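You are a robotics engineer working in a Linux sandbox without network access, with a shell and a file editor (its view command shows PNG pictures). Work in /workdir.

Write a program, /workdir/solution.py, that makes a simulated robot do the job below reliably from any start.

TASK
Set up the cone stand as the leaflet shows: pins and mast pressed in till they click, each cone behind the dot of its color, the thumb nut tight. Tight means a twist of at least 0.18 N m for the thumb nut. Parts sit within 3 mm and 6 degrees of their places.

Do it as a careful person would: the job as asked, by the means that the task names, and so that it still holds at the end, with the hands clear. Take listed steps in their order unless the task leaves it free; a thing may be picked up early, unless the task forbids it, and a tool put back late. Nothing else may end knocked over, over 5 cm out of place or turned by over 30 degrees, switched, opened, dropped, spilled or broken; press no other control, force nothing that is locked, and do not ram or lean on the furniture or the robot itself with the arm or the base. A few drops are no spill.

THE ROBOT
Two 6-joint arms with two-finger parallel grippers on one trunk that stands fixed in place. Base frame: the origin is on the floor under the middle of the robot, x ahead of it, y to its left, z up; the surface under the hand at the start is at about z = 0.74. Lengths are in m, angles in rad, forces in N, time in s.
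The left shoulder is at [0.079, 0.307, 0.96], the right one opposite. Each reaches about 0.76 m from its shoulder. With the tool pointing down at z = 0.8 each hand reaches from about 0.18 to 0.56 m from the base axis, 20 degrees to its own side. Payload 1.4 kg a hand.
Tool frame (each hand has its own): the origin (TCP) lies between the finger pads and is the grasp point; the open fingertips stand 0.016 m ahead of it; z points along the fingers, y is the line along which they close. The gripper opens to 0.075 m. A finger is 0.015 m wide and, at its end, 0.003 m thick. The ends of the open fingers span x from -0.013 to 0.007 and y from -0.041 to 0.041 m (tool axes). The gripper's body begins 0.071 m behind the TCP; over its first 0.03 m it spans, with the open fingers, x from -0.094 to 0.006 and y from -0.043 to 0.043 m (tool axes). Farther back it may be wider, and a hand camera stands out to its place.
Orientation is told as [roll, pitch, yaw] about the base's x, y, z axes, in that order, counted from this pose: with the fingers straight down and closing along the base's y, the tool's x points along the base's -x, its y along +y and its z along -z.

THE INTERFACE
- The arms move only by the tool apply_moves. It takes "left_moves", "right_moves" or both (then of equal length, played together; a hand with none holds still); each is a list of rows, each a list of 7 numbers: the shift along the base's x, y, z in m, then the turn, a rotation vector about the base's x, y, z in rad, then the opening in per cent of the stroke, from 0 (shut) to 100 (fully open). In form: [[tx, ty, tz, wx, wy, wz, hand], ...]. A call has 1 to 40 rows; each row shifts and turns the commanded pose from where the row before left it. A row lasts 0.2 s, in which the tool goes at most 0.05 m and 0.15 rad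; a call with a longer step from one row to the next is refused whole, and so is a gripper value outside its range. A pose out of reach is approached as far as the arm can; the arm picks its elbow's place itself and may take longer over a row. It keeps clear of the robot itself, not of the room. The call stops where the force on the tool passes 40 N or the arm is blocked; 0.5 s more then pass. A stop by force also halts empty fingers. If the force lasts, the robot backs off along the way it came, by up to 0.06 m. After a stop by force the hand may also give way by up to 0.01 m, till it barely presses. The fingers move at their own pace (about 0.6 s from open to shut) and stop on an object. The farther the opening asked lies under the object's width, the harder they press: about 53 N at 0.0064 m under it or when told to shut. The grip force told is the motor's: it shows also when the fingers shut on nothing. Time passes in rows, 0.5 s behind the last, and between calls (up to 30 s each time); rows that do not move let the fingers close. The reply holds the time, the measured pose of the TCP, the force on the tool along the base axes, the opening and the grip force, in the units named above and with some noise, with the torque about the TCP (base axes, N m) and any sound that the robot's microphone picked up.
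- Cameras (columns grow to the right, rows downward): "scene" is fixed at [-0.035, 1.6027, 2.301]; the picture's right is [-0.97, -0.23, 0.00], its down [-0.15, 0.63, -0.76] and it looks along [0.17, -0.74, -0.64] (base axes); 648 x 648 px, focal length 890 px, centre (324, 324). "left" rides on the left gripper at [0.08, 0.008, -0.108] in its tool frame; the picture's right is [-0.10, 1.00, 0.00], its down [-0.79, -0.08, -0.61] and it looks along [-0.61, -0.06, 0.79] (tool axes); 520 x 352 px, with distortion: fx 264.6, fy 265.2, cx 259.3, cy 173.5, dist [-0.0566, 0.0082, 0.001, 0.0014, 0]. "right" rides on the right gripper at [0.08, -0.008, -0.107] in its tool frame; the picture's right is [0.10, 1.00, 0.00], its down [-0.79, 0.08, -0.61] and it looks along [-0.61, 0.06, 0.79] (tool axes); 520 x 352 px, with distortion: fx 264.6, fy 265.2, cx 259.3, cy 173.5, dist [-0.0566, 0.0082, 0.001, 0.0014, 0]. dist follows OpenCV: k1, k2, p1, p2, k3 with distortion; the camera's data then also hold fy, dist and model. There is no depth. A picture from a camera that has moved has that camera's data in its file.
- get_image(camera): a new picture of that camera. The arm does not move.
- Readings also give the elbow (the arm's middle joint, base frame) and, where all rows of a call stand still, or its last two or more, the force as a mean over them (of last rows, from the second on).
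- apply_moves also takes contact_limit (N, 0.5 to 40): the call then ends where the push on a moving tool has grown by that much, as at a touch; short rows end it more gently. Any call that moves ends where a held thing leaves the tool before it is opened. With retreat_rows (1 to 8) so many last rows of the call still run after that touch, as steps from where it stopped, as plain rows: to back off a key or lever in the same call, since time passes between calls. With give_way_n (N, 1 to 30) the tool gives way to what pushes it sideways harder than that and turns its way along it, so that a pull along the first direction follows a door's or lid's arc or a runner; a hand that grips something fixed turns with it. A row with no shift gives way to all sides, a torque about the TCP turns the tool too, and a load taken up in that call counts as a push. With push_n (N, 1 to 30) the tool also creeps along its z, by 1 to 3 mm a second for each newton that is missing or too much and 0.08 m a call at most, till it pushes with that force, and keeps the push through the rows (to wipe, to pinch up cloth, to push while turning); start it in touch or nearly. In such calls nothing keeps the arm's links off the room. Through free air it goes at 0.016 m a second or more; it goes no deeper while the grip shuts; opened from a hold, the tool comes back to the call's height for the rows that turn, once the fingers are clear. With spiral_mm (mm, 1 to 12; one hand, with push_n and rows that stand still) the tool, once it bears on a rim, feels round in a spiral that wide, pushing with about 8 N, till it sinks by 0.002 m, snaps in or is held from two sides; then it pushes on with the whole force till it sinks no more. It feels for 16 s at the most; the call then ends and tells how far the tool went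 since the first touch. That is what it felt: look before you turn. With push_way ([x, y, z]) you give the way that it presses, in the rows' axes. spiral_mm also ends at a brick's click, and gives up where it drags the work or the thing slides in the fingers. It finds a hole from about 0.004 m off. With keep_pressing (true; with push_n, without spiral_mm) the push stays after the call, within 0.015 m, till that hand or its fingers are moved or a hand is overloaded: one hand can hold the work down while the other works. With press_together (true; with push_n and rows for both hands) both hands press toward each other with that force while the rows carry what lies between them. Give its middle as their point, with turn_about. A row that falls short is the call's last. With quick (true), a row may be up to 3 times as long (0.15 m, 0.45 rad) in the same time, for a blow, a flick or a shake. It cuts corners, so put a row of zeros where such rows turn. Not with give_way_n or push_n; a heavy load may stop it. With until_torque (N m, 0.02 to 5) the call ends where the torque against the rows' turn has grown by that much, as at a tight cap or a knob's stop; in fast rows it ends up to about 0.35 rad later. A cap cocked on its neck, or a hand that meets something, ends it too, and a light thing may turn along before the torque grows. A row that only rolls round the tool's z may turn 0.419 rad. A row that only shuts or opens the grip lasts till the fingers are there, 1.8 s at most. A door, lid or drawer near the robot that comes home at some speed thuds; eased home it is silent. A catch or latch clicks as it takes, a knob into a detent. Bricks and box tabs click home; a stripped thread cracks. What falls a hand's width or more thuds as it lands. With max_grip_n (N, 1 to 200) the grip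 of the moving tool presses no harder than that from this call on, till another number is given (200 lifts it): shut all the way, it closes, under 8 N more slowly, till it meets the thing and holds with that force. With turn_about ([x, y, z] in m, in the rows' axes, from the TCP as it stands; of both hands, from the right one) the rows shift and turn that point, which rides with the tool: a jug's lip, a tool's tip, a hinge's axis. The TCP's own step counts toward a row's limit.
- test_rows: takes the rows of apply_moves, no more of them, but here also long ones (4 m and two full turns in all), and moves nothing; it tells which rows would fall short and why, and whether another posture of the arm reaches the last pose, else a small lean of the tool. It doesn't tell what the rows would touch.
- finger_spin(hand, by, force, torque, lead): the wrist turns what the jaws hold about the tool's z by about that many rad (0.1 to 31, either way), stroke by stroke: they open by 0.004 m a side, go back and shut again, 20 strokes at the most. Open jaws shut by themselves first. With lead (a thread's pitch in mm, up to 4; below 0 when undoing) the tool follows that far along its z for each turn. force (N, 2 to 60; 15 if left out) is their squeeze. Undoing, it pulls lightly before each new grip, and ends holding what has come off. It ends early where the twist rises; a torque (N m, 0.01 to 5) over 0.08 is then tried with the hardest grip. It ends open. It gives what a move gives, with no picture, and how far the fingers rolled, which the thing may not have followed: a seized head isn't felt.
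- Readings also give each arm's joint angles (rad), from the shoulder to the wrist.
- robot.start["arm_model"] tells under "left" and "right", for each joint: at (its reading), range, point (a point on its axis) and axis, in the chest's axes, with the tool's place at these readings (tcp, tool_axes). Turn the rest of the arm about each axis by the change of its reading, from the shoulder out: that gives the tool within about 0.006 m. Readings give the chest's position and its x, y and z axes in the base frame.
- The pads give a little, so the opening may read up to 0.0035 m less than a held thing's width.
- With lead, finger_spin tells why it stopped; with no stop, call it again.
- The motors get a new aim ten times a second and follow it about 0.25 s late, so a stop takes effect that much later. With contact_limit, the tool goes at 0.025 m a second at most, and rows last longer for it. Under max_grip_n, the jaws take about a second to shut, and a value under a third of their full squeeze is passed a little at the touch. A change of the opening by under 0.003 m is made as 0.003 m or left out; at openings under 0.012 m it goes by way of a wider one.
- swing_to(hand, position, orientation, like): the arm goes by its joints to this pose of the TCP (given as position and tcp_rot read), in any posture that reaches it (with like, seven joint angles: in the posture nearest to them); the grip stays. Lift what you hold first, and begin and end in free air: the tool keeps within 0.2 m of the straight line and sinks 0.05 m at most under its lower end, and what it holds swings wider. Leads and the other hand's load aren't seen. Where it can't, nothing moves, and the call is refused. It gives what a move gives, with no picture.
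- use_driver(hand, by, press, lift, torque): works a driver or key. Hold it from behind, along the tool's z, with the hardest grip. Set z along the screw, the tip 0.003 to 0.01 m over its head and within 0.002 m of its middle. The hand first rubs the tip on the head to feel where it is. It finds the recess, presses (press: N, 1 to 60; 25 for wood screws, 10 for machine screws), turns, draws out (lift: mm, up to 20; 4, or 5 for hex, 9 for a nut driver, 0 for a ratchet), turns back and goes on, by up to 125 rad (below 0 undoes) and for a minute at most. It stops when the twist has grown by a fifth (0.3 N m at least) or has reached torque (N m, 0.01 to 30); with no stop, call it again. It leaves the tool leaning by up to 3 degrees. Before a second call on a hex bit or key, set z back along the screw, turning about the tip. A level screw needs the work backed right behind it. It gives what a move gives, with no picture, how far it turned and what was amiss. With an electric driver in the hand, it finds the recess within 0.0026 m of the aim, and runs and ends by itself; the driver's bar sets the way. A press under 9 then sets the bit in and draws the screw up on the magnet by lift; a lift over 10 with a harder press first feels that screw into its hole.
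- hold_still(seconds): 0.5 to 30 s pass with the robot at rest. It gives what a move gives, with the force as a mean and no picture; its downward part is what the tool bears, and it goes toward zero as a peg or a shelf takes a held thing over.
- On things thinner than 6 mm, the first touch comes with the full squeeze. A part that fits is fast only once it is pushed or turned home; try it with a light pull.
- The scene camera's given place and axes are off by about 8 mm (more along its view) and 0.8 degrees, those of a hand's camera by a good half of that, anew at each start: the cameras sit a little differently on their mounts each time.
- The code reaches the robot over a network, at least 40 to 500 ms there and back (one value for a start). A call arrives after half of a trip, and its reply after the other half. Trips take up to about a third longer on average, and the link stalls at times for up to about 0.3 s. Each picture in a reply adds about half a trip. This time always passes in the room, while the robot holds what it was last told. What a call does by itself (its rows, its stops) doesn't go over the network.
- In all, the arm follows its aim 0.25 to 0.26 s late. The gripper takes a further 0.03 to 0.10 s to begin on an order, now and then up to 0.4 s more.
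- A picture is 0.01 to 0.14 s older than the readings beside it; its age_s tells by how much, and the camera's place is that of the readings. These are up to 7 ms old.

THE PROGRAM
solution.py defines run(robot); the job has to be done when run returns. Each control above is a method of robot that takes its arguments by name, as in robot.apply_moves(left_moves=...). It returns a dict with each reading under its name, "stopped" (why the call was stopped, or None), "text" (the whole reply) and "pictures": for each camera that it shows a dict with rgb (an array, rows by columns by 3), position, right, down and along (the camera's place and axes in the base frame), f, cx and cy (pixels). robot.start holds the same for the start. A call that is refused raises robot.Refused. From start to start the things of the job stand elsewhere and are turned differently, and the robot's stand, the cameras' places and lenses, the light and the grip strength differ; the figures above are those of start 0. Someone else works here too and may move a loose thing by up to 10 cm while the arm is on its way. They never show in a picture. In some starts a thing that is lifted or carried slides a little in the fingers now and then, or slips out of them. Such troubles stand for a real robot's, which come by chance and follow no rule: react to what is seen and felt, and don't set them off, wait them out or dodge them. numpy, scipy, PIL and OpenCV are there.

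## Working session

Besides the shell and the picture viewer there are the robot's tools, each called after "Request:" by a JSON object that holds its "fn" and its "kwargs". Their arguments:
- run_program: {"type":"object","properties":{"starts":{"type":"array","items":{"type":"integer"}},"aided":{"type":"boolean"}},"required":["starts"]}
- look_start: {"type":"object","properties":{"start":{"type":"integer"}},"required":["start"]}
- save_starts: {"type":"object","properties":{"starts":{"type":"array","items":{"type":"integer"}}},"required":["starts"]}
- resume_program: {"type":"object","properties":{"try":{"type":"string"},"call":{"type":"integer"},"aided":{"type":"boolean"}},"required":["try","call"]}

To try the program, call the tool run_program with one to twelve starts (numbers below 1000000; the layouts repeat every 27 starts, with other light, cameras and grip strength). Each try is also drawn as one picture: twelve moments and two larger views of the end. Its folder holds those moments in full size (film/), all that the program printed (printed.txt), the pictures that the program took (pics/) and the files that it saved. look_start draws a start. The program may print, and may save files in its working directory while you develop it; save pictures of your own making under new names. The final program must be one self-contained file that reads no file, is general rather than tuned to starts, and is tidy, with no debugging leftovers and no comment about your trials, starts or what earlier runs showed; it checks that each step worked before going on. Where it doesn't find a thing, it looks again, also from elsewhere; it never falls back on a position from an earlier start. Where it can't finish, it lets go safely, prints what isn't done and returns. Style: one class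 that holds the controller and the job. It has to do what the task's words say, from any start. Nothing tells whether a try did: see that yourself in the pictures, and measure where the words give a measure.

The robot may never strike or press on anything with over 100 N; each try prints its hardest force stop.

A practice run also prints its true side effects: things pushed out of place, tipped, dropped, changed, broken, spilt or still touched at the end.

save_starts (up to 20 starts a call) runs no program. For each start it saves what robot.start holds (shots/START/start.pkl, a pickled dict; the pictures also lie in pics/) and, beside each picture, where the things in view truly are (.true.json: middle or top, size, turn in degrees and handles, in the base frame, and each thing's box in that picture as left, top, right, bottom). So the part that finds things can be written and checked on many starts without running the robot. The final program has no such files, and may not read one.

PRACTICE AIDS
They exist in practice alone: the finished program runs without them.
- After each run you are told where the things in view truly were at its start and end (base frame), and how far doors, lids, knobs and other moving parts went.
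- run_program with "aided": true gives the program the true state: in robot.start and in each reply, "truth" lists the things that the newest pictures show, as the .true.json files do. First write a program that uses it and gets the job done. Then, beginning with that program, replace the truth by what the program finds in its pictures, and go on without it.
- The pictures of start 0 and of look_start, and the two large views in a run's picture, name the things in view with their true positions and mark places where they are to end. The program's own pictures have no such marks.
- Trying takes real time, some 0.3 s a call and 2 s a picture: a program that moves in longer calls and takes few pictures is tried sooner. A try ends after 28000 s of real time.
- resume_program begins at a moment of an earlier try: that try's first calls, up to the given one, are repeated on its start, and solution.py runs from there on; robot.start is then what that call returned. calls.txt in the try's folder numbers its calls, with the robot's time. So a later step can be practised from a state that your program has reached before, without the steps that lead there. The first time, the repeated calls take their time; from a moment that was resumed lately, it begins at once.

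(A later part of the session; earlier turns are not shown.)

```bash
cd /workdir && cat src/a_geo.py src/b_vis.py
```

```text
"""Sets up the cone stand: pins, holders, cones, mast, guide bar and thumb nut.

The arms' readings are off by millimetres and degrees, so the hand cameras do the measuring.
Each camera is first tied to its fingers, then both arms are calibrated on the stand's base, and
every part is found by fitting its outline to the edges in a picture.  Poses are 4 x 4 matrices.
"""
import copy
import functools
import itertools
import math
import re
from types import SimpleNamespace as Record

import cv2
import numpy as np
from scipy.linalg import block_diag
from scipy.ndimage import distance_transform_edt
from scipy.spatial.transform import Rotation

MM = 0.001
DEG = math.pi / 180
UP = np.array([0.0, 0.0, 1.0])
TABLE, TRAY, RIM = 0.74, 0.748, 0.755   # heights of the table, a tray's floor and its rim

# ------------------------------------------------------------------------------------ poses


def turn(vector):
    """Rotation matrix of a rotation vector."""
    return cv2.Rodrigues(np.asarray(vector, float))[0]


def turn_of(matrix):
    """Rotation vector of a rotation matrix."""
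    return Rotation.from_matrix(matrix[:3, :3]).as_rotvec()


def pose(position=(0, 0, 0), rotation=np.eye(3)):
    result = np.eye(4)
    result[:3, :3], result[:3, 3] = rotation, position
    return result


def shift(x=0.0, y=0.0, z=0.0):
    return pose((x, y, z))


def spin(angle):
    return pose(rotation=turn(UP * angle))


def about_x(angle):
    return pose(rotation=turn((angle, 0, 0)))


def about_y(angle):
    return pose(rotation=turn((0, angle, 0)))


def on_table(x, y, yaw):
    return shift(x, y, TABLE) @ spin(yaw)


def nudge(step):
    """Pose of a six-vector: a shift and a rotation vector."""
    return pose(step[:3], turn(step[3:]))


def gap(start, end):
    """The six-vector that leads from one pose to another, in the first one's axes."""
    between = inverse(start) @ end
    return np.r_[between[:3, 3], turn_of(between)]


def inverse(frame):
    return pose(-frame[:3, 3] @ frame[:3, :3], frame[:3, :3].T)


def carry(frame, points):
    return np.asarray(points) @ frame[:3, :3].T + frame[:3, 3]


def place_of(frame):
    return frame[:3, 3]


def heading(frame):
    return math.atan2(frame[1, 0], frame[0, 0])


def tilt_of(frame):
    return math.acos(min(1.0, frame[2, 2]))


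def lies(frame):
    """Whether a pose is that of a thing on its side."""
    return tilt_of(frame) > 50 * DEG


def wrap(angle, period=2 * math.pi):
    return (angle + period / 2) % period - period / 2


def norm(vectors):
    return np.linalg.norm(vectors, axis=-1)


def unit(vectors):
    return vectors / (norm(vectors)[..., None] + 1e-12)


def skew(v):
    return np.array([[0, -v[2], v[1]], [v[2], 0, -v[0]], [-v[1], v[0], 0]])


def transport(frame):
    """Matrix that turns a six-vector in a frame's axes into one in its parent's axes."""
    rotation = frame[:3, :3]
    return np.block([[rotation, skew(frame[:3, 3]) @ rotation], [np.zeros((3, 3)), rotation]])


def spread(*sigmas):
    return np.diag(np.square(sigmas))


FINGERS_DOWN = np.diag([-1.0, 1.0, -1.0])


def hand_pose(position, yaw, lean):
    """Tool pose that faces along yaw, with the fingers leaning forward from straight down."""
    return pose(position, turn(UP * yaw) @ turn([0, -lean, 0]) @ FINGERS_DOWN)


# -------------------------------------------------------------------------------------- arm

SHOULDER_OUT, UPPER_ARM, FOREARM, WRIST = 0.02, 0.264, (0.245, 0.06), 0.074
WRIST_TO_TOOL = np.array([0.044, 0.0, 0.1663])
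TOOL_AXES = np.array([[0, 0, 1.0], [0, 1, 0], [-1, 0, 0]])
JOINT_LOW = np.array([-2.0, -1.535, 0.035, -1.535, 0.035, -2.059])
JOINT_HIGH = np.array([2.0, 2.059, 3.054, 1.535, 3.106, 2.059])
JOINT_LAG = np.array([6, 13, 10, 10, 10, 8]) * 1e-3   # how far friction keeps each joint behind
JOINT_STIFFNESS = np.array([80, 80, 80, 10, 10, 10.0])
# An arm's errors, and how large they may be: the joints' offsets, three joints' sag under the arm's
# weight, the tool's six-vector and the shoulder's shift.
ARM_ERRORS = np.r_[15, 20, 12, 50, 40, 50, 3, 3, 3, 2, 1, 3, 8, 4, 12, 30, 30, 30] * 1e-3


def shoulder(side):
    """Where the first joint's axis is; side is 1 for the right arm and -1 for the left."""
    return np.array([0.06, -0.3 * side, 0.96])


def rest_pose(side):
    return hand_pose((0.24, -0.45 * side, 1.03), -0.6 * side, 20 * DEG)


def forward(side, q):
    """Tool pose, joint places and joint axes for six joint angles."""
    first = turn((0, 0, side * q[0]))
    upper = first @ turn((0, q[1], 0))
    fore = upper @ turn((0, q[2] - math.pi / 2, 0))
    wrist = fore @ turn((0, q[3], 0))
    swung = wrist @ turn((0, 0, side * (math.pi / 2 - q[4])))
    tool = swung @ turn((side * q[5], 0, 0)) @ TOOL_AXES
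    places = np.cumsum([shoulder(side), SHOULDER_OUT * first[:, 0], UPPER_ARM * upper[:, 2],
                        fore @ (FOREARM[0], 0, FOREARM[1]), WRIST * wrist[:, 0], 0 * UP], axis=0)
    axes = np.array([side * UP, *[first[:, 1]] * 3, -side * wrist[:, 2], side * swung[:, 0]])
    return pose(places[5] + tool @ WRIST_TO_TOOL, tool), places, axes


def backward(side, tool):
    """Joint angles for a tool pose, or None if it is too far."""
    wrist = carry(tool, -WRIST_TO_TOOL) - shoulder(side)
    swing = math.atan2(wrist[1], wrist[0])
    m = turn((0, 0, -swing)) @ tool[:3, :3] @ TOOL_AXES.T
    pitch = math.atan2(-m[2, 0], m[0, 0])
    out = math.hypot(wrist[0], wrist[1]) - SHOULDER_OUT - WRIST * math.cos(pitch)
    up = wrist[2] + WRIST * math.sin(pitch)
    fore = math.hypot(*FOREARM)
    cosine = (out * out + up * up - UPPER_ARM ** 2 - fore ** 2) / (2 * UPPER_ARM * fore)
    if abs(cosine) > 1:
        return None
    bend = math.acos(cosine)
    q2 = math.atan2(out, up) - math.atan2(fore * math.sin(bend), UPPER_ARM + fore * cosine)
    q3 = bend + math.atan2(FOREARM[1], FOREARM[0])
    return np.array([side * swing, q2, q3, pitch - q2 - q3 + math.pi / 2,
                     math.pi / 2 - side * math.asin(max(-1.0, min(1.0, m[1, 0]))),
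                     side * math.atan2(-m[1, 2], m[1, 1])])


def joint_room(q):
    """How far the joints are from their ends and the elbow from being stretched."""
    if q is None:
        return -1.0
    return min((q - JOINT_LOW).min(), (JOINT_HIGH - q).min(), (q[2] - 0.4) / 3)


def lead_for(side, q, point, force):
    """How far the command must lead the soft joints for them to put a force on a point."""
    _, places, axes = forward(side, q)
    return (np.cross(point - places, force) * axes).sum(1) / JOINT_STIFFNESS


def weight_torques(q):
    """Rough torque of the arm's own weight on the shoulder, elbow and wrist."""
    fore = q[1] + q[2] - math.pi / 2
    wrist = 1.6 * math.cos(fore + q[3])
    elbow = wrist + 4.5 * math.cos(fore - 0.24)
    return np.array([elbow + 7.6 * math.sin(q[1]), elbow, wrist])


def joint_errors(errors, q):
    """True minus read joint angles."""
    return errors[:6] + np.r_[0, errors[6:9] * weight_torques(q), 0, 0]


def true_tool(side, errors, q):
    return pose(errors[15:]) @ forward(side, q + joint_errors(errors, q))[0] @ nudge(errors[9:15])


def arm_doubt(side):
    """The covariance of an arm's errors, given that straight ahead they move the TCP by little."""
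    tool = hand_pose(shoulder(side) + (0.3, 0, -0.08), 0, 0)
    q = backward(side, tool)
    slopes = np.array([place_of(true_tool(side, 1e-5 * axis, q) - tool) for axis in np.eye(18)]) / 1e-5
    return np.linalg.inv(spread(*1 / ARM_ERRORS) + slopes @ slopes.T / (3 * MM) ** 2)


def read_joints(side, errors, tool):
    """The joint readings at which the tool truly has this pose, or None."""
    true = backward(side, pose(-errors[15:]) @ tool @ inverse(nudge(errors[9:15])))
    if true is None:
        return None
    return true - joint_errors(errors, true - errors[:6])


# -------------------------------------------------------------------------------- clearance

FINGER_BALLS = 24


@functools.lru_cache(64)
def hand_balls(opening):
    """Balls (x, y, z, radius) in the tool frame that fill the fingers, gripper and camera."""
    finger = [(4, 1.5, 13, 3), (-4, 1.5, 13, 3), (3, 3, 0, 4), (-12, 3, 0, 4), (2, 5, -15, 6),
              (-25, 5, -15, 6), (-2, 9, -35, 10), (-22, 9, -35, 10), (-40, 7, -35, 8),
              (-6, 14, -58, 15), (-32, 14, -58, 15), (-58, 12, -58, 14)]
    balls = [(x, s * (y + opening / MM / 2), z, r) for x, y, z, r in finger for s in (-1, 1)]
    balls += [(x, y, -85, 20) for x in (-12, -44, -76) for y in (-28, 0, 28)]
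    balls += [(-44, 0, -125, 35), (-44, 0, -165, 38), (-95, 0, -165, 35)]
    balls += [(x, 0, -118, 9) for x in (0, 20, 40, 60)] + [(88, 0, -118, 19)]
    return np.array(balls) * MM


def block(frame, half_x, half_y, radius, low, high):
    """An upright obstacle with a rounded rectangle as its footprint."""
    return [*frame[:2, 3], heading(frame), half_x, half_y, radius, low, high]


def floor(height):
    return block(shift(0.6), 0.45, 1.2, 0.0, 0.6, height)


def clearance(balls, blocks):
    """Least distance from any of the balls to any of the blocks."""
    x, y, yaw, half_x, half_y, radius, low, high = np.asarray(blocks).T
    dx, dy, z = balls[:, :1] - x, balls[:, 1:2] - y, balls[:, 2:3]
    along = np.maximum(abs(dx * np.cos(yaw) + dy * np.sin(yaw)) - half_x, 0)
    across = np.maximum(abs(dy * np.cos(yaw) - dx * np.sin(yaw)) - half_y, 0)
    beside, above = np.hypot(along, across) - radius, np.maximum(low - z, z - high)
    outside = np.hypot(np.maximum(beside, 0), np.maximum(above, 0))
    return (outside + np.minimum(np.maximum(beside, above), 0) - balls[:, 3:]).min()


def apart(balls, others):
    """Least distance between two sets of balls."""
    return (norm(balls[:, None, :3] - others[:, :3]) - balls[:, 3:] - others[:, 3]).min()


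def limb_balls(side, q):
    """Balls along the forearm and the hand, as wide as the robot keeps its arms apart."""
    flange, places, _ = forward(side, q)
    line = [*np.linspace(places[2], places[3], 7), *np.linspace(places[4], carry(flange, (-0.044, 0, -0.09)), 4)]
    return np.c_[line, np.full(len(line), 0.075)]

# --------------------------------------------------------------------------------- pictures

def make_shot(picture, camera):
    """A picture with its lens, the camera's pose and the layers that the edge search uses."""
    rgb = np.ascontiguousarray(picture['rgb'])
    smooth = cv2.GaussianBlur(rgb.astype(np.float32), (0, 0), 0.8)
    logs = cv2.GaussianBlur(np.log(smooth + 15), (0, 0), 1.0)
    return Record(rgb=rgb, smooth=smooth, camera=camera, hidden=np.zeros(rgb.shape[:2], np.uint8),
                  slope_u=cv2.Sobel(logs, -1, 1, 0) / 8, slope_v=cv2.Sobel(logs, -1, 0, 1) / 8,
                  focal=np.array([picture['f'], picture.get('fy', picture['f'])]),
                  centre=np.array([picture['cx'], picture['cy']]),
                  lens=np.array(picture.get('dist', np.zeros(5)), float))


def project(shot, points):
    """Pixels of points; those far outside the view all land outside the picture."""
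    local = carry(inverse(shot.camera), points)
    flat = np.clip(local[..., :2] / np.maximum(local[..., 2:], 1e-3), -1.6, 1.6)
    x, y = flat[..., 0], flat[..., 1]
    k1, k2, p1, p2, k3 = shot.lens
    r = x * x + y * y
    gain = 1 + r * (k1 + r * (k2 + r * k3))
    bent = np.stack([x * gain + 2 * p1 * x * y + p2 * (r + 2 * x * x),
                     y * gain + 2 * p2 * x * y + p1 * (r + 2 * y * y)], -1)
    return bent * shot.focal + shot.centre


def rays(shot, pixels):
    matrix = np.array([[shot.focal[0], 0, shot.centre[0]], [0, shot.focal[1], shot.centre[1]],
                       [0, 0, 1]])
    flat = cv2.undistortPoints(np.reshape(pixels, (-1, 1, 2)).astype(float), matrix, shot.lens)
    return np.c_[flat[:, 0], np.ones(len(flat))] @ shot.camera[:3, :3].T


def on_level(shot, pixels, height):
    """Where the rays of pixels meet a level plane."""
    way, eye = rays(shot, pixels), place_of(shot.camera)
    return eye + way * (height - eye[2]) / np.minimum(way[:, 2:], -1e-3)


def sample(layer, pixels):
    grid = np.float32(pixels).reshape(-1, pixels.shape[-2], 2)
    values = cv2.remap(layer, grid, None, cv2.INTER_LINEAR)
    return values.reshape(pixels.shape[:-1] + layer.shape[2:])


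def in_view(shot, pixels, hidden=None):
    hidden = shot.hidden if hidden is None else hidden
    size = np.array(hidden.shape[::-1])
    index = np.clip(np.round(pixels), 0, size - 1).astype(int)
    inside = ((pixels > 3) & (pixels < size - 4)).all(-1)
    return inside & (hidden[index[..., 1], index[..., 0]] == 0)


def cover(mask, shot, points, border=2):
    """Marks the convex hull of points in a mask."""
    hull = cv2.convexHull(np.int32(np.round(project(shot, points))))
    cv2.fillConvexPoly(mask, hull, 1)
    cv2.polylines(mask, [hull], True, 1, 2 * border + 1)


# An outline is an array of rows (point, tangent, shade).  Seen from the camera, it runs
# counterclockwise round what it bounds; shade is 1 where that is darker than its surround,
# -1 where it is lighter and 0 where it may be either.

def line(start, end, count, shade=0):
    start, end = np.array(start, float), np.array(end, float)
    steps = (np.arange(count)[:, None] + 1) / (count + 1)
    return np.c_[start + steps * (end - start), np.tile([*unit(end - start), shade], (count, 1))]


def arc(centre, radius, count, shade=0, middle=0.0, half=math.pi):
    angles = middle + half * (2 * np.arange(count) + 1 - count) / count
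    out = np.c_[np.cos(angles), np.sin(angles), np.zeros(count)]
    return np.c_[centre + radius * out, np.cross(UP, out), np.full(count, shade)]


def frame_lines(centre, half_x, half_y, counts, shade=0):
    corners = centre + np.array([[1, -1, 0], [1, 1, 0], [-1, 1, 0], [-1, -1, 0]]) * (half_x, half_y, 0)
    return np.vstack([line(corners[i], corners[(i + 1) % 4], counts[i % 2], shade) for i in range(4)])


def trace(shot, frame, outline):
    """Points, pixels, outward normals and shades of an outline at a pose."""
    rows = outline(carry(inverse(frame), place_of(shot.camera)))
    points = carry(frame, rows[:, :3])
    pixels = project(shot, points)
    along = unit(project(shot, points + 1e-4 * rows[:, 3:6] @ frame[:3, :3].T) - pixels)
    return points, pixels, np.c_[-along[:, 1], along[:, 0]], rows[:, 6]


def edge_strength(shot, pixels, normals, shades):
    """0 to 1: how clearly an edge of the right direction and shade lies at each pixel."""
    du, dv = sample(shot.slope_u, pixels), sample(shot.slope_v, pixels)
    across = du * normals[:, :1] + dv * normals[:, 1:]
    along = dv * normals[:, :1] - du * normals[:, 1:]
    right_way = across.sum(-1) * shades >= 0
    return np.clip((norm(across) - 0.7 * norm(along)) * right_way / 0.08, 0, 1)


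def best_shift(views, frames, outline, offsets):
    """The pose, among all shifted by the offsets, whose outline lies best on edges in the views."""
    def scores(frame, shot, hidden):
        points, _, normals, shades = trace(shot, frame, outline)
        pixels = project(shot, points + offsets[:, None])
        seen = in_view(shot, pixels, hidden)
        return (edge_strength(shot, pixels, normals, shades) * seen).sum(1) / (
            0.7 * seen.sum(1) + 0.3 * seen.sum(1).max() + 1)

    table = np.array([sum(scores(frame, *view) for view in views) for frame in frames])
    row, column = np.unravel_index(table.argmax(), table.shape)
    return pose(offsets[column]) @ frames[row]


def grid(step, *reaches):
    axes = [np.arange(-round(reach / step), round(reach / step) + 1) * step for reach in reaches]
    return np.stack(np.meshgrid(*axes), -1).reshape(-1, len(reaches))


def find_edges(shot, pixels, normals, shades, reach):
    """Offset along each normal of the strongest edge within reach, and its contrast."""
    steps = np.arange(-reach - 1, reach + 1.01, 0.5)
    profile = sample(shot.smooth, pixels[:, None] + steps[:, None] * normals[:, None])
    rise = profile[:, 2:] - profile[:, :-2]
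    height = norm(rise) * (rise.sum(-1) * shades[:, None] >= 0)
    steps = steps[1:-1]
    peak = (height[:, 1:-1] >= height[:, :-2]) & (height[:, 1:-1] >= height[:, 2:])
    best = (peak * height[:, 1:-1] / (1 + (steps[1:-1] / reach) ** 2)).argmax(1)
    rows = np.arange(len(pixels))
    before, top, after = height[rows, best], height[rows, best + 1], height[rows, best + 2]
    offsets = steps[best + 1] + 0.25 * (before - after) / np.minimum(before - 2 * top + after, -1e-6)
    found = peak[rows, best]
    return np.where(found, offsets, 0), found * top / (profile[rows, best + 2].mean(-1) + 15)


def sighting(shot, hidden, outline, frame, lever=np.eye(6)):
    """An outline that should show at a pose in a shot; the lever turns the unknowns into its move."""
    return Record(shot=shot, hidden=hidden, outline=outline, frame=frame, lever=lever)


def adjust(sights, doubt, reaches=(5, 4, 3, 2, 2)):
    """Finds the unknowns that lay all sights' outlines on edges; doubt is their covariance before.

    Light and blur make things look a little wider or slimmer, so each sight's swell is fitted too.
    Returns the unknowns and their covariance.  Each sight is left with its fitted pose, the count of
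    its points in view, and the number and the share of those that found an edge.
    """
    size = len(doubt)
    known = block_diag(np.linalg.inv(doubt), np.eye(len(sights)) / 0.6 ** 2)
    state = np.zeros(len(known))

    def misses(k, extra=0.0):
        sight = sights[k]
        frame = sight.frame @ nudge(sight.lever @ state[:size] + extra)
        return ((project(sight.shot, carry(frame, sight.points)) - sight.goals) * sight.normals).sum(1) + state[size + k]

    for reach in reaches:
        for sight in sights:
            frame = sight.frame @ nudge(sight.lever @ state[:size])
            points, pixels, normals, shades = trace(sight.shot, frame, sight.outline)
            offsets, contrast = find_edges(sight.shot, pixels, normals, shades, reach)
            seen = in_view(sight.shot, pixels, sight.hidden)
            sight.points, sight.normals = carry(inverse(frame), points)[seen], normals[seen]
            sight.goals = (pixels + offsets[:, None] * normals)[seen]
            sight.trust = np.clip((contrast[seen] - 0.03) / 0.12, 0, 1)
        for _ in range(3):
            information, pull = known, known @ state
            for k, sight in enumerate(sights):
                miss = misses(k)
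                slopes = np.zeros((len(state), len(miss)))
                slopes[:size] = sight.lever.T @ [(misses(k, 1e-5 * axis) - miss) / 1e-5 for axis in np.eye(6)]
                slopes[size + k] = 1
                weighted = slopes * sight.trust / (1 + (3 * miss / reach) ** 2) ** 2 / 0.6 ** 2
                information, pull = information + weighted @ slopes.T, pull + weighted @ miss
            state = state - np.linalg.solve(information, pull)
            state[size:] = np.clip(state[size:], -1, 1)
    for k, sight in enumerate(sights):
        sight.count, sight.hits = len(sight.trust), int(((abs(misses(k)) < 0.8) & (sight.trust > 0.15)).sum())
        sight.share, sight.frame = sight.hits / max(sight.count, 1), sight.frame @ nudge(sight.lever @ state[:size])
    return state[:size], np.linalg.inv(information)[:size, :size]


def fit_outline(view, outline, start, doubt, reaches=(4, 3, 2, 2)):
    """Fits one outline in a view, which is a shot and the mask of what is hidden in it."""
    fit = sighting(*view, outline, start)
    fit.doubt = adjust([fit], doubt, reaches)[1]
    return fit


# ---------------------------------------------------------------------------------- gripper

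# The open fingers' outline as the left camera sees it (mm, tool frame); the right is its mirror.
FINGER_CORNERS = np.array([
    (7.5, -66.3, -63.7), (7.0, -45.0, -11.6), (7.0, -40.2, 15.8), (6.0, -37.9, 16.3),
    (-6.0, -37.4, 15.0), (-60.5, -39.7, -52.4), (-67.2, 41.2, -46.7), (-6.0, 37.4, 14.3),
    (5.6, 37.9, 16.9), (6.9, 40.2, 16.1), (7.2, 45.0, -11.9), (7.2, 62.4, -53.4),
    (8.5, 2.8, -64.3), (7.9, 27.5, -63.9)]) * MM
FINGER_EDGES = [(0, 1, 10), (1, 2, 6), (2, 3, 2), (3, 4, 3), (4, 5, 14), (6, 7, 14), (7, 8, 3),
                (8, 9, 2), (9, 10, 6), (10, 11, 10), (12, 13, 6)]
STROKE = 0.075


def finger_outline(side):
    corners = FINGER_CORNERS * (1, -side, 1)
    rows = np.vstack([line(corners[a], corners[b], count, 1) for a, b, count in FINGER_EDGES])
    rows[:, 3:6] *= side
    return lambda eye: rows


def gripper_pieces(opening):
    """Corners of convex pieces that together fill the gripper, in the tool frame."""
    tip = [(7, 0, 16.5), (7, 3, 16.5), (-6, 0, 15.5), (-6, 3, 15.5)]
    knee = [(7.5, 0, -12), (7.5, 8, -12), (-30, 0, -12), (-30, 5, -12)]
    root = [(8, 2, -53), (8, 28, -53), (8, 2, -75), (8, 30, -75), (-75, 2, -60), (-75, 30, -75)]
    pieces = [(np.array(piece) * MM + (0, opening / 2, 0)) * (1, s, 1)
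              for piece in (tip + knee, knee + root) for s in (-1, 1)]
    wide = max(0.05, opening / 2 + 0.03)
    return pieces + [np.array([(x, y, z) for x in (0.009, -0.09) for y in (-wide, wide)
                               for z in (-0.062, -0.1)])]


# ------------------------------------------------------------------------------------- base
# Its frame lies on the table under its middle; x points away from the row of dots.

BASE_HALF = (0.066, 0.146)
BASE_TOP, SOCKET_TOP = 0.021, 0.045
SLOTS = np.array([1.5, 0.5, -0.5, -1.5]) * 0.072
HOLES = np.array([(-0.016, y, BASE_TOP) for y in SLOTS])
DOTS = np.array([(-0.056, y, BASE_TOP) for y in SLOTS])
SOCKET = np.array([0.043, 0.0, SOCKET_TOP])
PLAIN = np.array([(x, y, BASE_TOP) for x in (-0.036, 0.005) for y in np.linspace(-0.13, 0.13, 9)])
BASE_EDGES = np.vstack([arc(hole, 4 * MM, 16, 1) for hole in HOLES]
                       + [arc(dot, 5.9 * MM, 20, 1) for dot in DOTS]
                       + [frame_lines(SOCKET, 6.3 * MM, 6.3 * MM, (5, 5), 1),
                          frame_lines(SOCKET, 14.9 * MM, 14.9 * MM, (6, 6))])
BASE_RIM = frame_lines(UP * BASE_TOP, *BASE_HALF, (30, 14))
# How much red, green and blue a spot of each colour takes from the base's cream.
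SPOTS = {'yellow': (0.05, 0.25, 0.97), 'green': (0.71, 0.37, 0.59), 'red': (0.2, 0.71, 0.68),
         'blue': (0.79, 0.59, 0.16), 'dark': (0.56, 0.57, 0.6)}
COLOURS = ('yellow', 'green', 'red', 'blue')


def base_outline(eye):
    """The base's marks and upper edges, but for those that lie close to a lower edge as seen from an eye."""
    way = eye - BASE_RIM[:, :3]
    out = (way * np.cross(BASE_RIM[:, 3:6], UP)).sum(1)
    side = BASE_TOP * out / np.hypot(out, way[:, 2]) / norm(way)
    return np.vstack([BASE_EDGES, BASE_RIM[(side < 0.0015) | (side > 0.02)]])


def base_marks(shot):
    """Small spots on a light ground: their pixels, places and colour names."""
    low = shot.smooth.min(2)
    marks = []
    for size in (15, 41):
        kernel = cv2.getStructuringElement(cv2.MORPH_RECT, (size, size))
        ground = cv2.morphologyEx(shot.smooth, cv2.MORPH_CLOSE, kernel)
        spots = np.uint8((low < 0.74 * ground.min(2)) & (shot.hidden == 0))
        count, labels, stats, middles = cv2.connectedComponentsWithStats(spots)
        for index in range(1, count):
            left, top, width, height, area = stats[index]
            if area < 6 or max(width, height) > 1.3 * size or area < 0.5 * width * height:
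                continue
            place = on_level(shot, middles[index], TABLE + BASE_TOP)[0]
            depth = carry(inverse(shot.camera), place)[2]
            if not 4 * MM < max(width, height) * depth / shot.focal[0] < 22 * MM:
                continue
            u, v = np.round(middles[index]).astype(int)
            loss = unit(1 - shot.smooth[v, u] / (ground[v, u] + 1))
            name = min(SPOTS, key=lambda key: norm(loss - SPOTS[key]))
            if all(norm(mark.pixel - middles[index]) > 3 for mark in marks):
                marks.append(Record(pixel=middles[index], place=place, colour=name))
    return marks


def find_base(shot, colours=None):
    """Rough poses that the base may have, each under its dots' colours from left to right.

    With the colours known, two dots are enough; without them three have to show.
    """
    marks, found = base_marks(shot), {}
    places = np.array([complex(*mark.place[:2]) for mark in marks])
    model = np.array([complex(*point[:2]) for point in (*DOTS, *HOLES)])
    dots = [mark for mark in marks if mark.colour in COLOURS]
    for (one, other), (first, last) in itertools.product(itertools.permutations(dots, 2), itertools.combinations(range(4), 2)):
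        start, end = complex(*one.place[:2]), complex(*other.place[:2])
        factor = (end - start) / (model[last] - model[first])
        if not 0.8 < abs(factor) < 1.25 or abs(np.angle(factor)) > 60 * DEG:
            continue
        distances = abs((start + factor * (model - model[first]))[:, None] - places)
        match = [marks[row.argmin()] if row.min() < 8 * MM else None for row in distances]
        names = [mark and mark.colour for mark in match[:4]]
        unseen = [colour for colour in COLOURS if colour not in names] + [None]
        names = colours or tuple(name if name in COLOURS else unseen[0] for name in names)
        if set(names) != set(COLOURS) or (names[first], names[last]) != (one.colour, other.colour):
            continue
        pairs = [(point, mark.pixel) for point, mark, name in zip((*DOTS, *HOLES), match, [*names, *['dark'] * 4])
                 if mark and mark.colour == name]
        if names not in found or len(pairs) > len(found[names][1]):
            middle = start - factor * model[first]
            found[names] = on_table(middle.real, middle.imag, np.angle(factor)), pairs
    return {names: fit_points(shot, start, *map(np.array, zip(*pairs))) for names, (start, pairs) in found.items()}


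def fit_points(shot, start, points, pixels):
    """The nearly level pose close to a start at which points show at some pixels."""
    frame, known = start, np.linalg.inv(spread(0.05, 0.05, 0.01, 0.04, 0.04, 0.3))
    for _ in range(6):
        miss = (project(shot, carry(frame, points)) - pixels).ravel()
        slopes = np.array([(project(shot, carry(frame @ nudge(1e-5 * axis), points)) - pixels).ravel()
                           - miss for axis in np.eye(6)]) / 1e-5
        frame = frame @ nudge(-np.linalg.solve(known + slopes @ slopes.T,
                                               slopes @ miss + known @ gap(start, frame)))
    return frame
```

```bash
cd /workdir && cat src/c_parts.py
```

```text
# ------------------------------------------------------------------------------------ parts
# A part's frame lies in the middle of its underside, with z up; the bar runs along its y.

# The stacked convex pieces of each kind: half x, half y, lower and upper radius, low, high (mm).
SHAPES = {'pin': [(0, 0, 4, 4, 0, 12), (0, 0, 6, 6, 12, 79), (0, 0, 6, 4, 79, 82)],
          'mast': [(6, 6, 0, 0, 0, 169), (0, 0, 2.8, 2.8, 169, 190)],
          'holder': [(0, 0, 26.5, 26.5, 0, 3.7), (0, 0, 21.2, 17.6, 3.7, 30)],
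          'cone': [(0, 0, 27.3, 20.4, 9, 75), (0, 0, 14.3, 14.3, 75, 86)],
          'bar': [(11, 122, 0, 0, 0, 16)],
          'nut': [(0, 0, 11.8, 11.8, 0, 15)],
          'rack': [(15, 115, 0, 0, 0, 16)],
          'block': [(20, 20, 0, 0, 0, 30)],
          'base': [(66, 146, 0, 0, 0, 21)],
          'socket': [(15, 15, 0, 0, 0, 24)]}
# Circles on a kind's top: y, radius (mm) and shade.
RINGS = {'pin': [(0, 4, -1)], 'holder': [(0, 6.7, 1)], 'cone': [(0, 11.9, 1)], 'nut': [(0, 3.5, 1), (0, 11.85, 0)],
         'bar': [(y, 5, -1) for y in (-108, -36, 36, 108)] + [(0, 3.3, 1)],
         'rack': [(y, 4.4, 1) for y in (-90, -30, 30, 90)]}
SHADES = {'holder': 1, 'nut': 1}
SUNK = {('pin', 'rack'): 11.9, ('pin', 'base'): 11.9, ('mast', 'rack'): 30, ('mast', 'base'): 24}
RACK_SEATS = {'pin': [shift(0, y, 0.004) for y in (0.09, 0.03, -0.03, -0.09)], 'mast': [shift(0.08, 0.03)]}


def piece_corners(half_x, half_y, lower, upper, low, high):
    count = 32 if lower else 4
    angles = (np.arange(count) + 0.5) * 2 * math.pi / count
    out = np.c_[np.cos(angles), np.sin(angles)]
    return np.vstack([np.c_[np.sign(out) * (half_x, half_y) + radius * out, np.full(count, z)]
                      for radius, z in ((lower, low), (upper, high))]) * MM


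def creases(piece, eye, spacing):
    """The edges between two faces of a box that both show well from an eye."""
    middle, half = piece.mean(0), np.ptp(piece, axis=0) / 2
    corner, beyond = middle + np.sign(eye - middle) * half, abs(eye - middle) - half
    rows = []
    for along, one, two in ((0, 1, 2), (1, 0, 2), (2, 0, 1)):
        if min(beyond[one] * half[two], beyond[two] * half[one]) > 0.75 * spacing * norm(corner - eye):
            end = corner - 2 * (corner - middle) * np.eye(3)[along]
            rows.append(line(corner, end, int(norm(np.cross(end - corner, unit(corner + end - 2 * eye))) / spacing)))
    return rows


def silhouette(kind):
    """The outline of a kind as seen from an eye: its rings, and its pieces' rims and creases."""
    pieces = [piece_corners(*piece) for piece in SHAPES[kind]]
    if kind == 'nut':    # it is wider between its chamfers
        pieces = [np.vstack(pieces + [piece_corners(0, 0, 12.6, 12.6, 1.2, 13.8)])]
    top = SHAPES[kind][-1][-1] * MM

    def outline(eye):
        ahead = unit(UP * top / 2 - eye)
        across = unit(np.cross(ahead, (0.123, 0.456, 0.789)))
        spacing = norm(UP * top / 2 - eye) / 130

        def flat(points):
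            return (points - eye) @ np.c_[np.cross(ahead, across), across] / np.maximum(
                (points - eye) @ ahead, 1e-3)[:, None]

        rims = [piece[cv2.convexHull(np.float32(100 * flat(piece)), returnPoints=False)[:, 0]]
                for piece in pieces]
        rings = [(np.array([0, y * MM, top]), radius * MM, shade) for y, radius, shade in RINGS.get(kind, ())
                 if eye[2] - top > 0.15 * norm(eye)]
        rows = [arc(centre, radius, int(5 * radius / spacing) + 1, shade) for centre, radius, shade in rings]
        rows += [row for piece in pieces if len(piece) == 8 for row in creases(piece, eye, spacing)]
        for rim in rims:
            edges = np.roll(rim, -1, 0) - rim
            lengths = norm(np.cross(edges, unit(rim - eye)))
            ends = np.cumsum(lengths)
            at = np.arange(spacing / 2, ends[-1], spacing)
            index = np.searchsorted(ends, at)
            points = rim[index] + edges[index] * (1 - (ends[index] - at) / lengths[index])[:, None]
            free = np.minimum(ends[index] - at, at - ends[index] + lengths[index]) > (
                0.5 * spacing * (len(rim) < 9))
            for centre, radius, _ in rings:
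                free &= norm(points - centre) > 1.05 * radius
            for other in rims:
                if other is not rim:
                    walls = unit(np.cross(other - eye, np.roll(other, -1, 0) - eye))
                    free &= ((points - eye) @ walls.T).max(1) > 0.4 * spacing
            rows.append(np.c_[points, unit(edges[index]), np.full(len(at), SHADES.get(kind, 0))][free])
        return np.vstack(rows)

    return outline


def filling(kind):
    """Balls (x, y, z, radius) that fill a kind."""
    balls = []
    for half_x, half_y, radius, _, low, high in SHAPES[kind]:
        size = min(half_x + radius, (high - low) / 2, 12)
        inner = piece_corners(max(half_x - size, 0), 0, max(radius - size, 1e-3), 0, 0, 0)[:32:4] / MM
        balls += [(x, y + along, z, size) for x, y, _ in np.unique(inner.round(1) + 0.0, axis=0)
                  for along in np.linspace(-1, 1, 1 + half_y // 10) * max(half_y - size, 0)
                  for z in np.linspace(low + size, high - size, max(1, int((high - low) / size / 1.5)))]
    return np.array(balls) * MM


OUTLINES = {kind: silhouette(kind) for kind in SHAPES}
HULLS = {kind: np.vstack([piece_corners(*piece) for piece in SHAPES[kind]]) for kind in SHAPES}
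BALLS = {kind: filling(kind) for kind in SHAPES}


class Part:
    """A thing of the job.  It lies loose, sits in a parent or is held by a hand."""

    def __init__(self, kind, colour=None, parent=None, seat=None):
        self.kind, self.colour, self.done = kind, colour, False
        self.frame, self.last = None, (0.4, 0.0, TABLE)    # no frame: it is lost
        self.parent, self.seat = parent, seat              # seat: its pose in the parent's frame
        self.place, self.moves, self.refits = None, 0, 0   # place: the one that it has gone into
        self.hand, self.grip = None, None                  # grip: its pose in the tool's frame
        self.hold, self.doubt = None, None                 # the grip without the arm's error, its covariance
        self.holds, self.origin = [], None                 # the first grip, squared and not; the tool's pose then

    @property
    def middle(self):
        return carry(self.frame, UP * MIDDLES.get(self.kind, 0) * MM)

    @property
    def fallen(self):
        """Whether it is a pin, the mast or a cone that has fallen over."""
        return self.kind in FALLEN and lies(self.frame)

    @property
    def overturned(self):
        """Whether it is the bar, lying on its edge."""
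        return self.kind == 'bar' and lies(self.frame)

    @property
    def roll(self):
        """The turn about its own y that would bring it upright."""
        return math.atan2(self.frame[2, 0], self.frame[2, 2])

    @property
    def stance(self):
        """The frame, in its own, that it is taken by; for an overturned bar, that of an upright one in its stead."""
        return self.rolled(math.copysign(90 * DEG, self.roll)) @ shift(z=3 * MM) if self.overturned else np.eye(4)

    @property
    def wide(self):
        """How far the fingers open for it; less for a fallen rod, which may lie close to something."""
        return GRIPS[self.kind].wide - 0.012 * (self.fallen and self.kind in RACK_SEATS)

    def rolled(self, angle):
        """A turn about its own y through its middle: it rolls the bar over, and swaps a fallen part's ends."""
        middle = shift(z=MIDDLES.get(self.kind, 0) * MM)
        return middle @ about_y(angle) @ inverse(middle)


def outline_of(part, sunk=None):
    """A part's outline without what is sunk in its parent."""
    sunk = SUNK.get((part.kind, part.parent and part.parent.kind), -1) * MM if sunk is None else sunk
    return lambda eye: (lambda rows: rows[rows[:, 2] >= sunk])(OUTLINES[part.kind](eye))


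def balls_at(frame, balls):
    return np.c_[carry(frame, balls[:, :3]), balls[:, 3]]


def blocks_of(part):
    if lies(part.frame):
        return [block(shift(x, y), 0, 0, radius, z - radius, z + radius)
                for x, y, z, radius in balls_at(part.frame, BALLS[part.kind])]
    blocks = []
    for half_x, half_y, radius, _, low, high in np.array(SHAPES[part.kind]) * MM:
        middle = part.frame @ shift(z=(low + high) / 2)
        rise = (high - low) / 2 + abs(middle[2, :2]) @ (half_x + radius, half_y + radius)
        blocks.append(block(middle, half_x, half_y, radius, middle[2, 3] - rise, middle[2, 3] + rise))
    return blocks


# ---------------------------------------------------------------------------------- finding

# Against the base's cream: log of red and of blue over green, tolerance, least and most green.
TINTS = {'dark': (-0.04, 0.12, 0.2, 0.0, 0.42), 'wood': (0.27, -0.12, 0.18, 0.1, 0.62),
         'teal': (-0.75, 0.1, 0.35, 0.2, 1.2), 'yellow': (0.24, -1.15, 0.55, 0.2, 1.0),
         'green': (-0.67, -0.44, 0.33, 0.15, 0.9), 'red': (1.15, 0.1, 0.6, 0.05, 0.6),
         'blue': (-0.58, 0.6, 0.33, 0.1, 0.7), 'steel': (-0.03, 0.095, 0.055, 0.42, 3.0)}
# For each kind: its tint, and the height, half x, half y and radius of its middle section (mm).
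SECTIONS = {'holder': ('dark', 14, 0, 0, 20), 'nut': ('dark', 11, 0, 0, 11), 'cone': (None, 35, 0, 0, 22),
            'bar': ('teal', 15, 9, 120, 0), 'rack': ('wood', 16, 13, 113, 0)}
# The same for the kinds that can fall over, as they lie along y; how far up them that middle is; and their poses then.
FALLEN_SECTIONS = {'cone': (None, 24, 20, 30, 3), 'pin': ('steel', 6, 4, 38, 0), 'mast': ('steel', 6, 4, 82, 0)}
MIDDLES = {'cone': 42, 'pin': 45.5, 'mast': 84.5, 'bar': 8}
FALLEN = {kind: shift(z=FALLEN_SECTIONS[kind][1] * MM) @ about_x(-tilt * DEG) @ shift(z=-MIDDLES[kind] * MM)
          for kind, tilt in (('cone', 95.5), ('pin', 90), ('mast', 90))}
# The bar on its edge, and tipped from there so far that it falls upright.
ON_EDGE, TIPPED = (shift(z=height * MM) @ about_y(angle * DEG) @ shift(z=-MIDDLES['bar'] * MM)
                   for height, angle in ((11, 90), (16, 38)))
TRAY_HALF, CELL = 0.13, 0.004
CELLS = np.stack(np.meshgrid(np.arange(0.1, 0.86, CELL), np.arange(-0.76, 0.76, CELL), indexing='ij'), -1)


def square(size):
    return np.ones((size, size), np.uint8)


def tint_mask(shot, tint):
    red, blue, tolerance, least, most = TINTS[tint]
    r, g, b = np.moveaxis((shot.smooth + 1) / shot.hand.cream, 2, 0)
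    near = np.hypot(np.log(r / g) - red, np.log(b / g) - blue) < tolerance
    return np.float32(near & (g > least) & (g < most))


def best_patches(layer, half_x, half_y, radius, yaws, count):
    """Level poses, best first, where a map of the cells shows a rounded rectangle."""
    def outside(points, yaw):
        return norm(np.maximum(abs(points @ spin(yaw)[:2, :2]) - (half_x, half_y), 0)) - radius

    size, scores = int((math.hypot(half_x, half_y) + radius) / CELL) + 6, []
    for yaw in yaws:
        out = outside(np.moveaxis(np.mgrid[-size:size + 1, -size:size + 1], 0, 2) * CELL, yaw)
        inside, around = out <= 0, (out > 2 * CELL) & (out < 5 * CELL)
        scores.append(cv2.filter2D(np.float32(layer), -1, inside / inside.sum() - 0.6 * around / around.sum()))
    best, frames = np.max(scores, 0), []
    while len(frames) < count and best.max() > 0.25:
        i, j = np.unravel_index(best.argmax(), best.shape)
        frames.append(shift(*CELLS[i, j]) @ spin(yaws[np.argmax([s[i, j] for s in scores])]))
        best[outside(CELLS - CELLS[i, j], heading(frames[-1])) < (half_x + radius) / 2] = 0
    return frames


def tint_map(views, heights, tint):
    """For each cell, the share of the views that show a tint at its height."""
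    points, votes, sights = np.dstack([CELLS, heights]), 0, 0
    for shot, hidden in views:
        pixels = project(shot, points)
        weight = in_view(shot, pixels, hidden) / norm(points - place_of(shot.camera)) ** 2
        votes, sights = votes + weight * sample(tint_mask(shot, tint), pixels), sights + weight
    return np.float32(votes / (sights + 0.3))


def likely_places(views, ground, allowed, tint, section):
    """Poses on a map of the ground's heights, best first, where the views agree on a patch of a tint and size."""
    height, half_x, half_y, radius = np.array(section) * MM
    layer = tint_map(views, ground + height, tint) * allowed
    yaws = np.arange(-90, 90, 4 if half_y else 180) * DEG
    frames = best_patches(layer, half_x, half_y, radius, yaws, 1 if tint == 'steel' else 4)
    return [shift(z=on_map(ground, place_of(frame))) @ frame for frame in frames]


def sight_of(shot, hidden, outline, frame):
    """How well an outline at a pose shows in a shot: its visible points times their share."""
    if carry(inverse(shot.camera), place_of(frame))[2] < 0.02:
        return 0.0
    seen = in_view(shot, trace(shot, frame, outline)[1], hidden)
    return seen.sum() * seen.mean()


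def match(view, outline, frame, offsets, doubt):
    """Fits an outline in a view, starting at the best of the shifted poses."""
    start = best_shift([view], [frame], outline, offsets)
    return fit_outline(view, outline, start, doubt, (5, 4, 3, 2, 2))


def evidence(sights, own, rival):
    """How well fitted outlines lie on edges after one move, counting only where they would not after a rival one."""
    total = 0.0
    for sight in sights:
        _, pixels, normals, shades = trace(sight.shot, sight.frame @ own, sight.outline)
        distinct = norm(pixels[:, None] - trace(sight.shot, sight.frame @ rival, sight.outline)[1]).min(1) > 2
        offsets, contrast = find_edges(sight.shot, pixels, normals, shades, 2)
        total += (((contrast > 0.06) & (abs(offsets) < 1.2)) - 0.4) @ (distinct & in_view(sight.shot, pixels, sight.hidden))
    return total


def fuse(fits):
    """One pose from fits in several shots, whose cameras are each a little off."""
    fits = sorted(fits, key=lambda fit: -fit.share)
    best, information, pull = fits[0], 0, 0
    for fit in fits:
        if fit.share >= 0.7 * best.share and norm(gap(best.frame, fit.frame)[:3]) < 0.02:
            lever = transport(inverse(fit.frame) @ fit.shot.camera)
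            weight = np.linalg.inv(4 * fit.doubt + lever @ spread(*[0.002] * 3, *[0.01] * 3) @ lever.T)
            information, pull = information + weight, pull + weight @ gap(best.frame, fit.frame)
    return Record(frame=best.frame @ nudge(np.linalg.solve(information, pull)),
                  share=np.mean([fit.share for fit in fits[:2]]))


def ground_colours(views):
    """The ground's brightness and warmth in each cell, as logarithms."""
    points = np.dstack([CELLS, np.full(CELLS.shape[:2], TRAY)])
    layers = []
    for shot, hidden in views:
        pixels = project(shot, points)
        red, green, blue = np.moveaxis(np.log((sample(shot.smooth, pixels) + 1) / shot.hand.cream), 2, 0)
        layers.append(np.ma.array([green, red - blue], mask=[~in_view(shot, pixels, hidden)] * 2))
    middle = np.ma.median(np.ma.stack(layers), 0)
    nearest = tuple(distance_transform_edt(np.ma.getmaskarray(middle[0]), return_indices=True)[1])
    return np.dstack([cv2.medianBlur(np.float32(layer.data[nearest]), 5) for layer in middle])


def ground_map(colours, base):
    """The trays' poses and, for each cell, whether it is bare table and whether it is in a tray."""
    around = carry(base, frame_lines(0 * UP, 0.095, 0.16, (20, 10))[:, :3])
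    light, warmth = np.moveaxis(colours - np.median(on_map(colours, around), 0), 2, 0)
    trays = best_patches(warmth < -0.18, TRAY_HALF, TRAY_HALF, 0, np.arange(-30, 31) * DEG, 2)
    points = np.dstack([CELLS, np.zeros(CELLS.shape[:2])])
    out = np.min([np.ones(light.shape)] + [abs(carry(inverse(tray), points)[..., :2]).max(-1) - TRAY_HALF
                                           for tray in trays], 0)
    alike, steps = np.exp(-(light / 0.4) ** 2 - (warmth / 0.1) ** 2), []
    for slope in np.linspace(-0.2, 0.2, 41):
        depth = CELLS[..., 0] + slope * CELLS[..., 1]
        for edge in np.arange(0.13, base[0, 3] - 0.04, CELL):
            band = (abs(depth - edge) < 4 * CELL) & (abs(CELLS[..., 1]) < 0.5) & (out > 0.01)
            steps.append(((alike[band] - 0.4) @ np.sign(depth[band] - edge), slope, edge))
    _, slope, edge = max(steps)
    bare = (abs(warmth) < 0.075) & (CELLS[..., 0] + slope * CELLS[..., 1] > edge) & (out > 0.008)
    return trays, bare, out < 0


def rim_blocks(tray):
    return [block(tray @ spin(k * math.pi / 2) @ shift(TRAY_HALF + 2 * MM), 2 * MM, TRAY_HALF, 0, TABLE, RIM)
            for k in range(4)]


def on_map(layer, points):
    index = np.clip(np.round((points[..., :2] - CELLS[0, 0]) / CELL), 0, np.array(layer.shape[:2]) - 1).astype(int)
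    return layer[index[..., 0], index[..., 1]]


def clutter_blocks(known, behind):
    """Blocks along the rims of whatever hides the ground behind a line, such as the leaflet."""
    inner = cv2.erode(cv2.morphologyEx(np.uint8(~known), cv2.MORPH_OPEN, square(9)), square(7))
    rim = (inner > cv2.erode(inner, square(13))) & (CELLS[..., 0] > behind)
    return [block(shift(x, y), 0, 0, 0.02, TABLE, TABLE + 0.17) for x, y in CELLS[::6, ::6][rim[::6, ::6]]
            if math.hypot(x - 0.06, abs(y) - 0.3) < 0.8]


# ----------------------------------------------------------------------------------- grasps

def grip_spec(height, ahead, width, wide, lift, force, weight, leans, azimuths=range(0, 360, 15), turns=None):
    """How a kind is held.

    The pads' middle lies at a height on it and ahead of the TCP; the fingers open wide, close to
    its width and lift it (all in mm).  The first of the leans is the best.  The hand may face along
    the azimuths in its frame, and it fits its place at the turns (all in degrees).
    """
    return Record(height=height * MM, ahead=ahead * MM, width=width * MM, wide=wide * MM, lift=lift * MM,
                  force=force, weight=weight, leans=leans, azimuths=azimuths, turns=turns or azimuths)


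GRIPS = {'pin': grip_spec(62, 0, 11.5, 38, 24, 60, 0.1, (25, 18, 32, 38, 44, 50)),
         'holder': grip_spec(27, 0, 39, 54, 25, 30, 0.15, (12, 3, 20, 28, 35, 41, 46)),
         'cone': grip_spec(66, 0, 45, 66, 25, 20, 0.3, (15, 5, 23, 30, 36, 42, 48)),
         'mast': grip_spec(140, 0, 11.5, 38, 44, 60, 0.55, (18, 10, 25, 31, 37, 43, 49), range(0, 360, 90)),
         'bar': grip_spec(12, 9, 22, 36, 30, 40, 0.3, (15, 5, 23, 30, 35, 40, 44), (90, 270), (0, 180)),
         'nut': grip_spec(11.5, 9, 25, 42, 30, 28, 0.05, (20, 12, 26, 32, 38, 44)),
         'socket': grip_spec(17, 4, 30, 56, 0, 50, 0.0, (20, 10, 28, 35, 41, 47), (0,))}
# Further grips, good only for fetching a part from where it is hard to reach: the lean (degrees), and how
# far past the part's middle the pads lie (mm).
BACKWARD = [(lean, 0) for lean in (-10, -18, -26, -34)]
FETCHING = {'holder': BACKWARD + [(41, -9), (46, -9), (50, -9), (54, -9)], 'cone': BACKWARD + [(54, 0), (54, -9), (62, -9)],
            'bar': [(-8, 0), *itertools.product((-8, 5, 20, 35), (-90, -45, 45, 90))], 'nut': BACKWARD + [(48, 0)]}
# Leans against a fallen part's own axis: those that it can be stood up with, and those good only for fetching it.
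RIGHTING, LEVEL = (56, 50, 62, 68, -44, -50, -56), (75, 90, 105, 120, 135, -65, -80, -95, -110, -125)
HOVER = 0.012
# Where a part is tried, one after the other, against where it should fit: x, y and yaw on a widening spiral.
PECKS = [np.array([0.6 * MM * k ** 0.5 * math.cos(2.4 * k), 0.6 * MM * k ** 0.5 * math.sin(2.4 * k),
                   2.5 * DEG * math.sin(1.1 * k)]) for k in (0, 0, *range(19))]


def plain_grip(part, lean, past=0):
    """A part's pose in the frame of a tool that holds it with a lean (degrees), past its middle (mm)."""
    spec = GRIPS[part.kind]
    return inverse(part.stance @ spin(spec.azimuths[0] * DEG) @ hand_pose((past * MM, 0, spec.height), 0, lean * DEG)
                   @ shift(z=-spec.ahead))


def between_pads(part, grip):
    """A part's pose in the tool's frame after the closing pads have squared and centred it."""
    height, grip = shift(z=GRIPS[part.kind].height), grip @ part.stance
    point, up = carry(grip, place_of(height)) * (1, 0, 1), unit(grip[:3, 2] * (1, 0, 1))
    across = unit(np.cross(up, grip[:3, 0]))
    if SHAPES[part.kind][0][0]:
        across = max((0, 1, 0), (0, -1, 0), np.cross(up, (0, 1, 0)), np.cross(up, (0, -1, 0)), key=across.dot)
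    return pose(point, np.c_[np.cross(across, up), across, up]) @ inverse(part.stance @ height)


def new_place(kind, parent, seat, entry=0, free=0, deep=0, lookouts=0, slack=3, colour=None):
    """Where a part goes: a seat in its parent's frame, or in the robot's for no parent.

    Counted from its seat up, the part first meets its counterpart at entry, stops sliding freely at
    free, and is safely in below deep.  The other hand watches from so many lookouts while it is
    lined up to within the slack (all in mm).
    """
    return Record(kind=kind, parent=parent, seat=seat, entry=entry * MM, free=free * MM, deep=deep * MM,
                  lookouts=lookouts, slack=slack * MM, colour=colour)


def place_frame(place):
    return place.seat if place.parent is None else place.parent.frame @ place.seat
```

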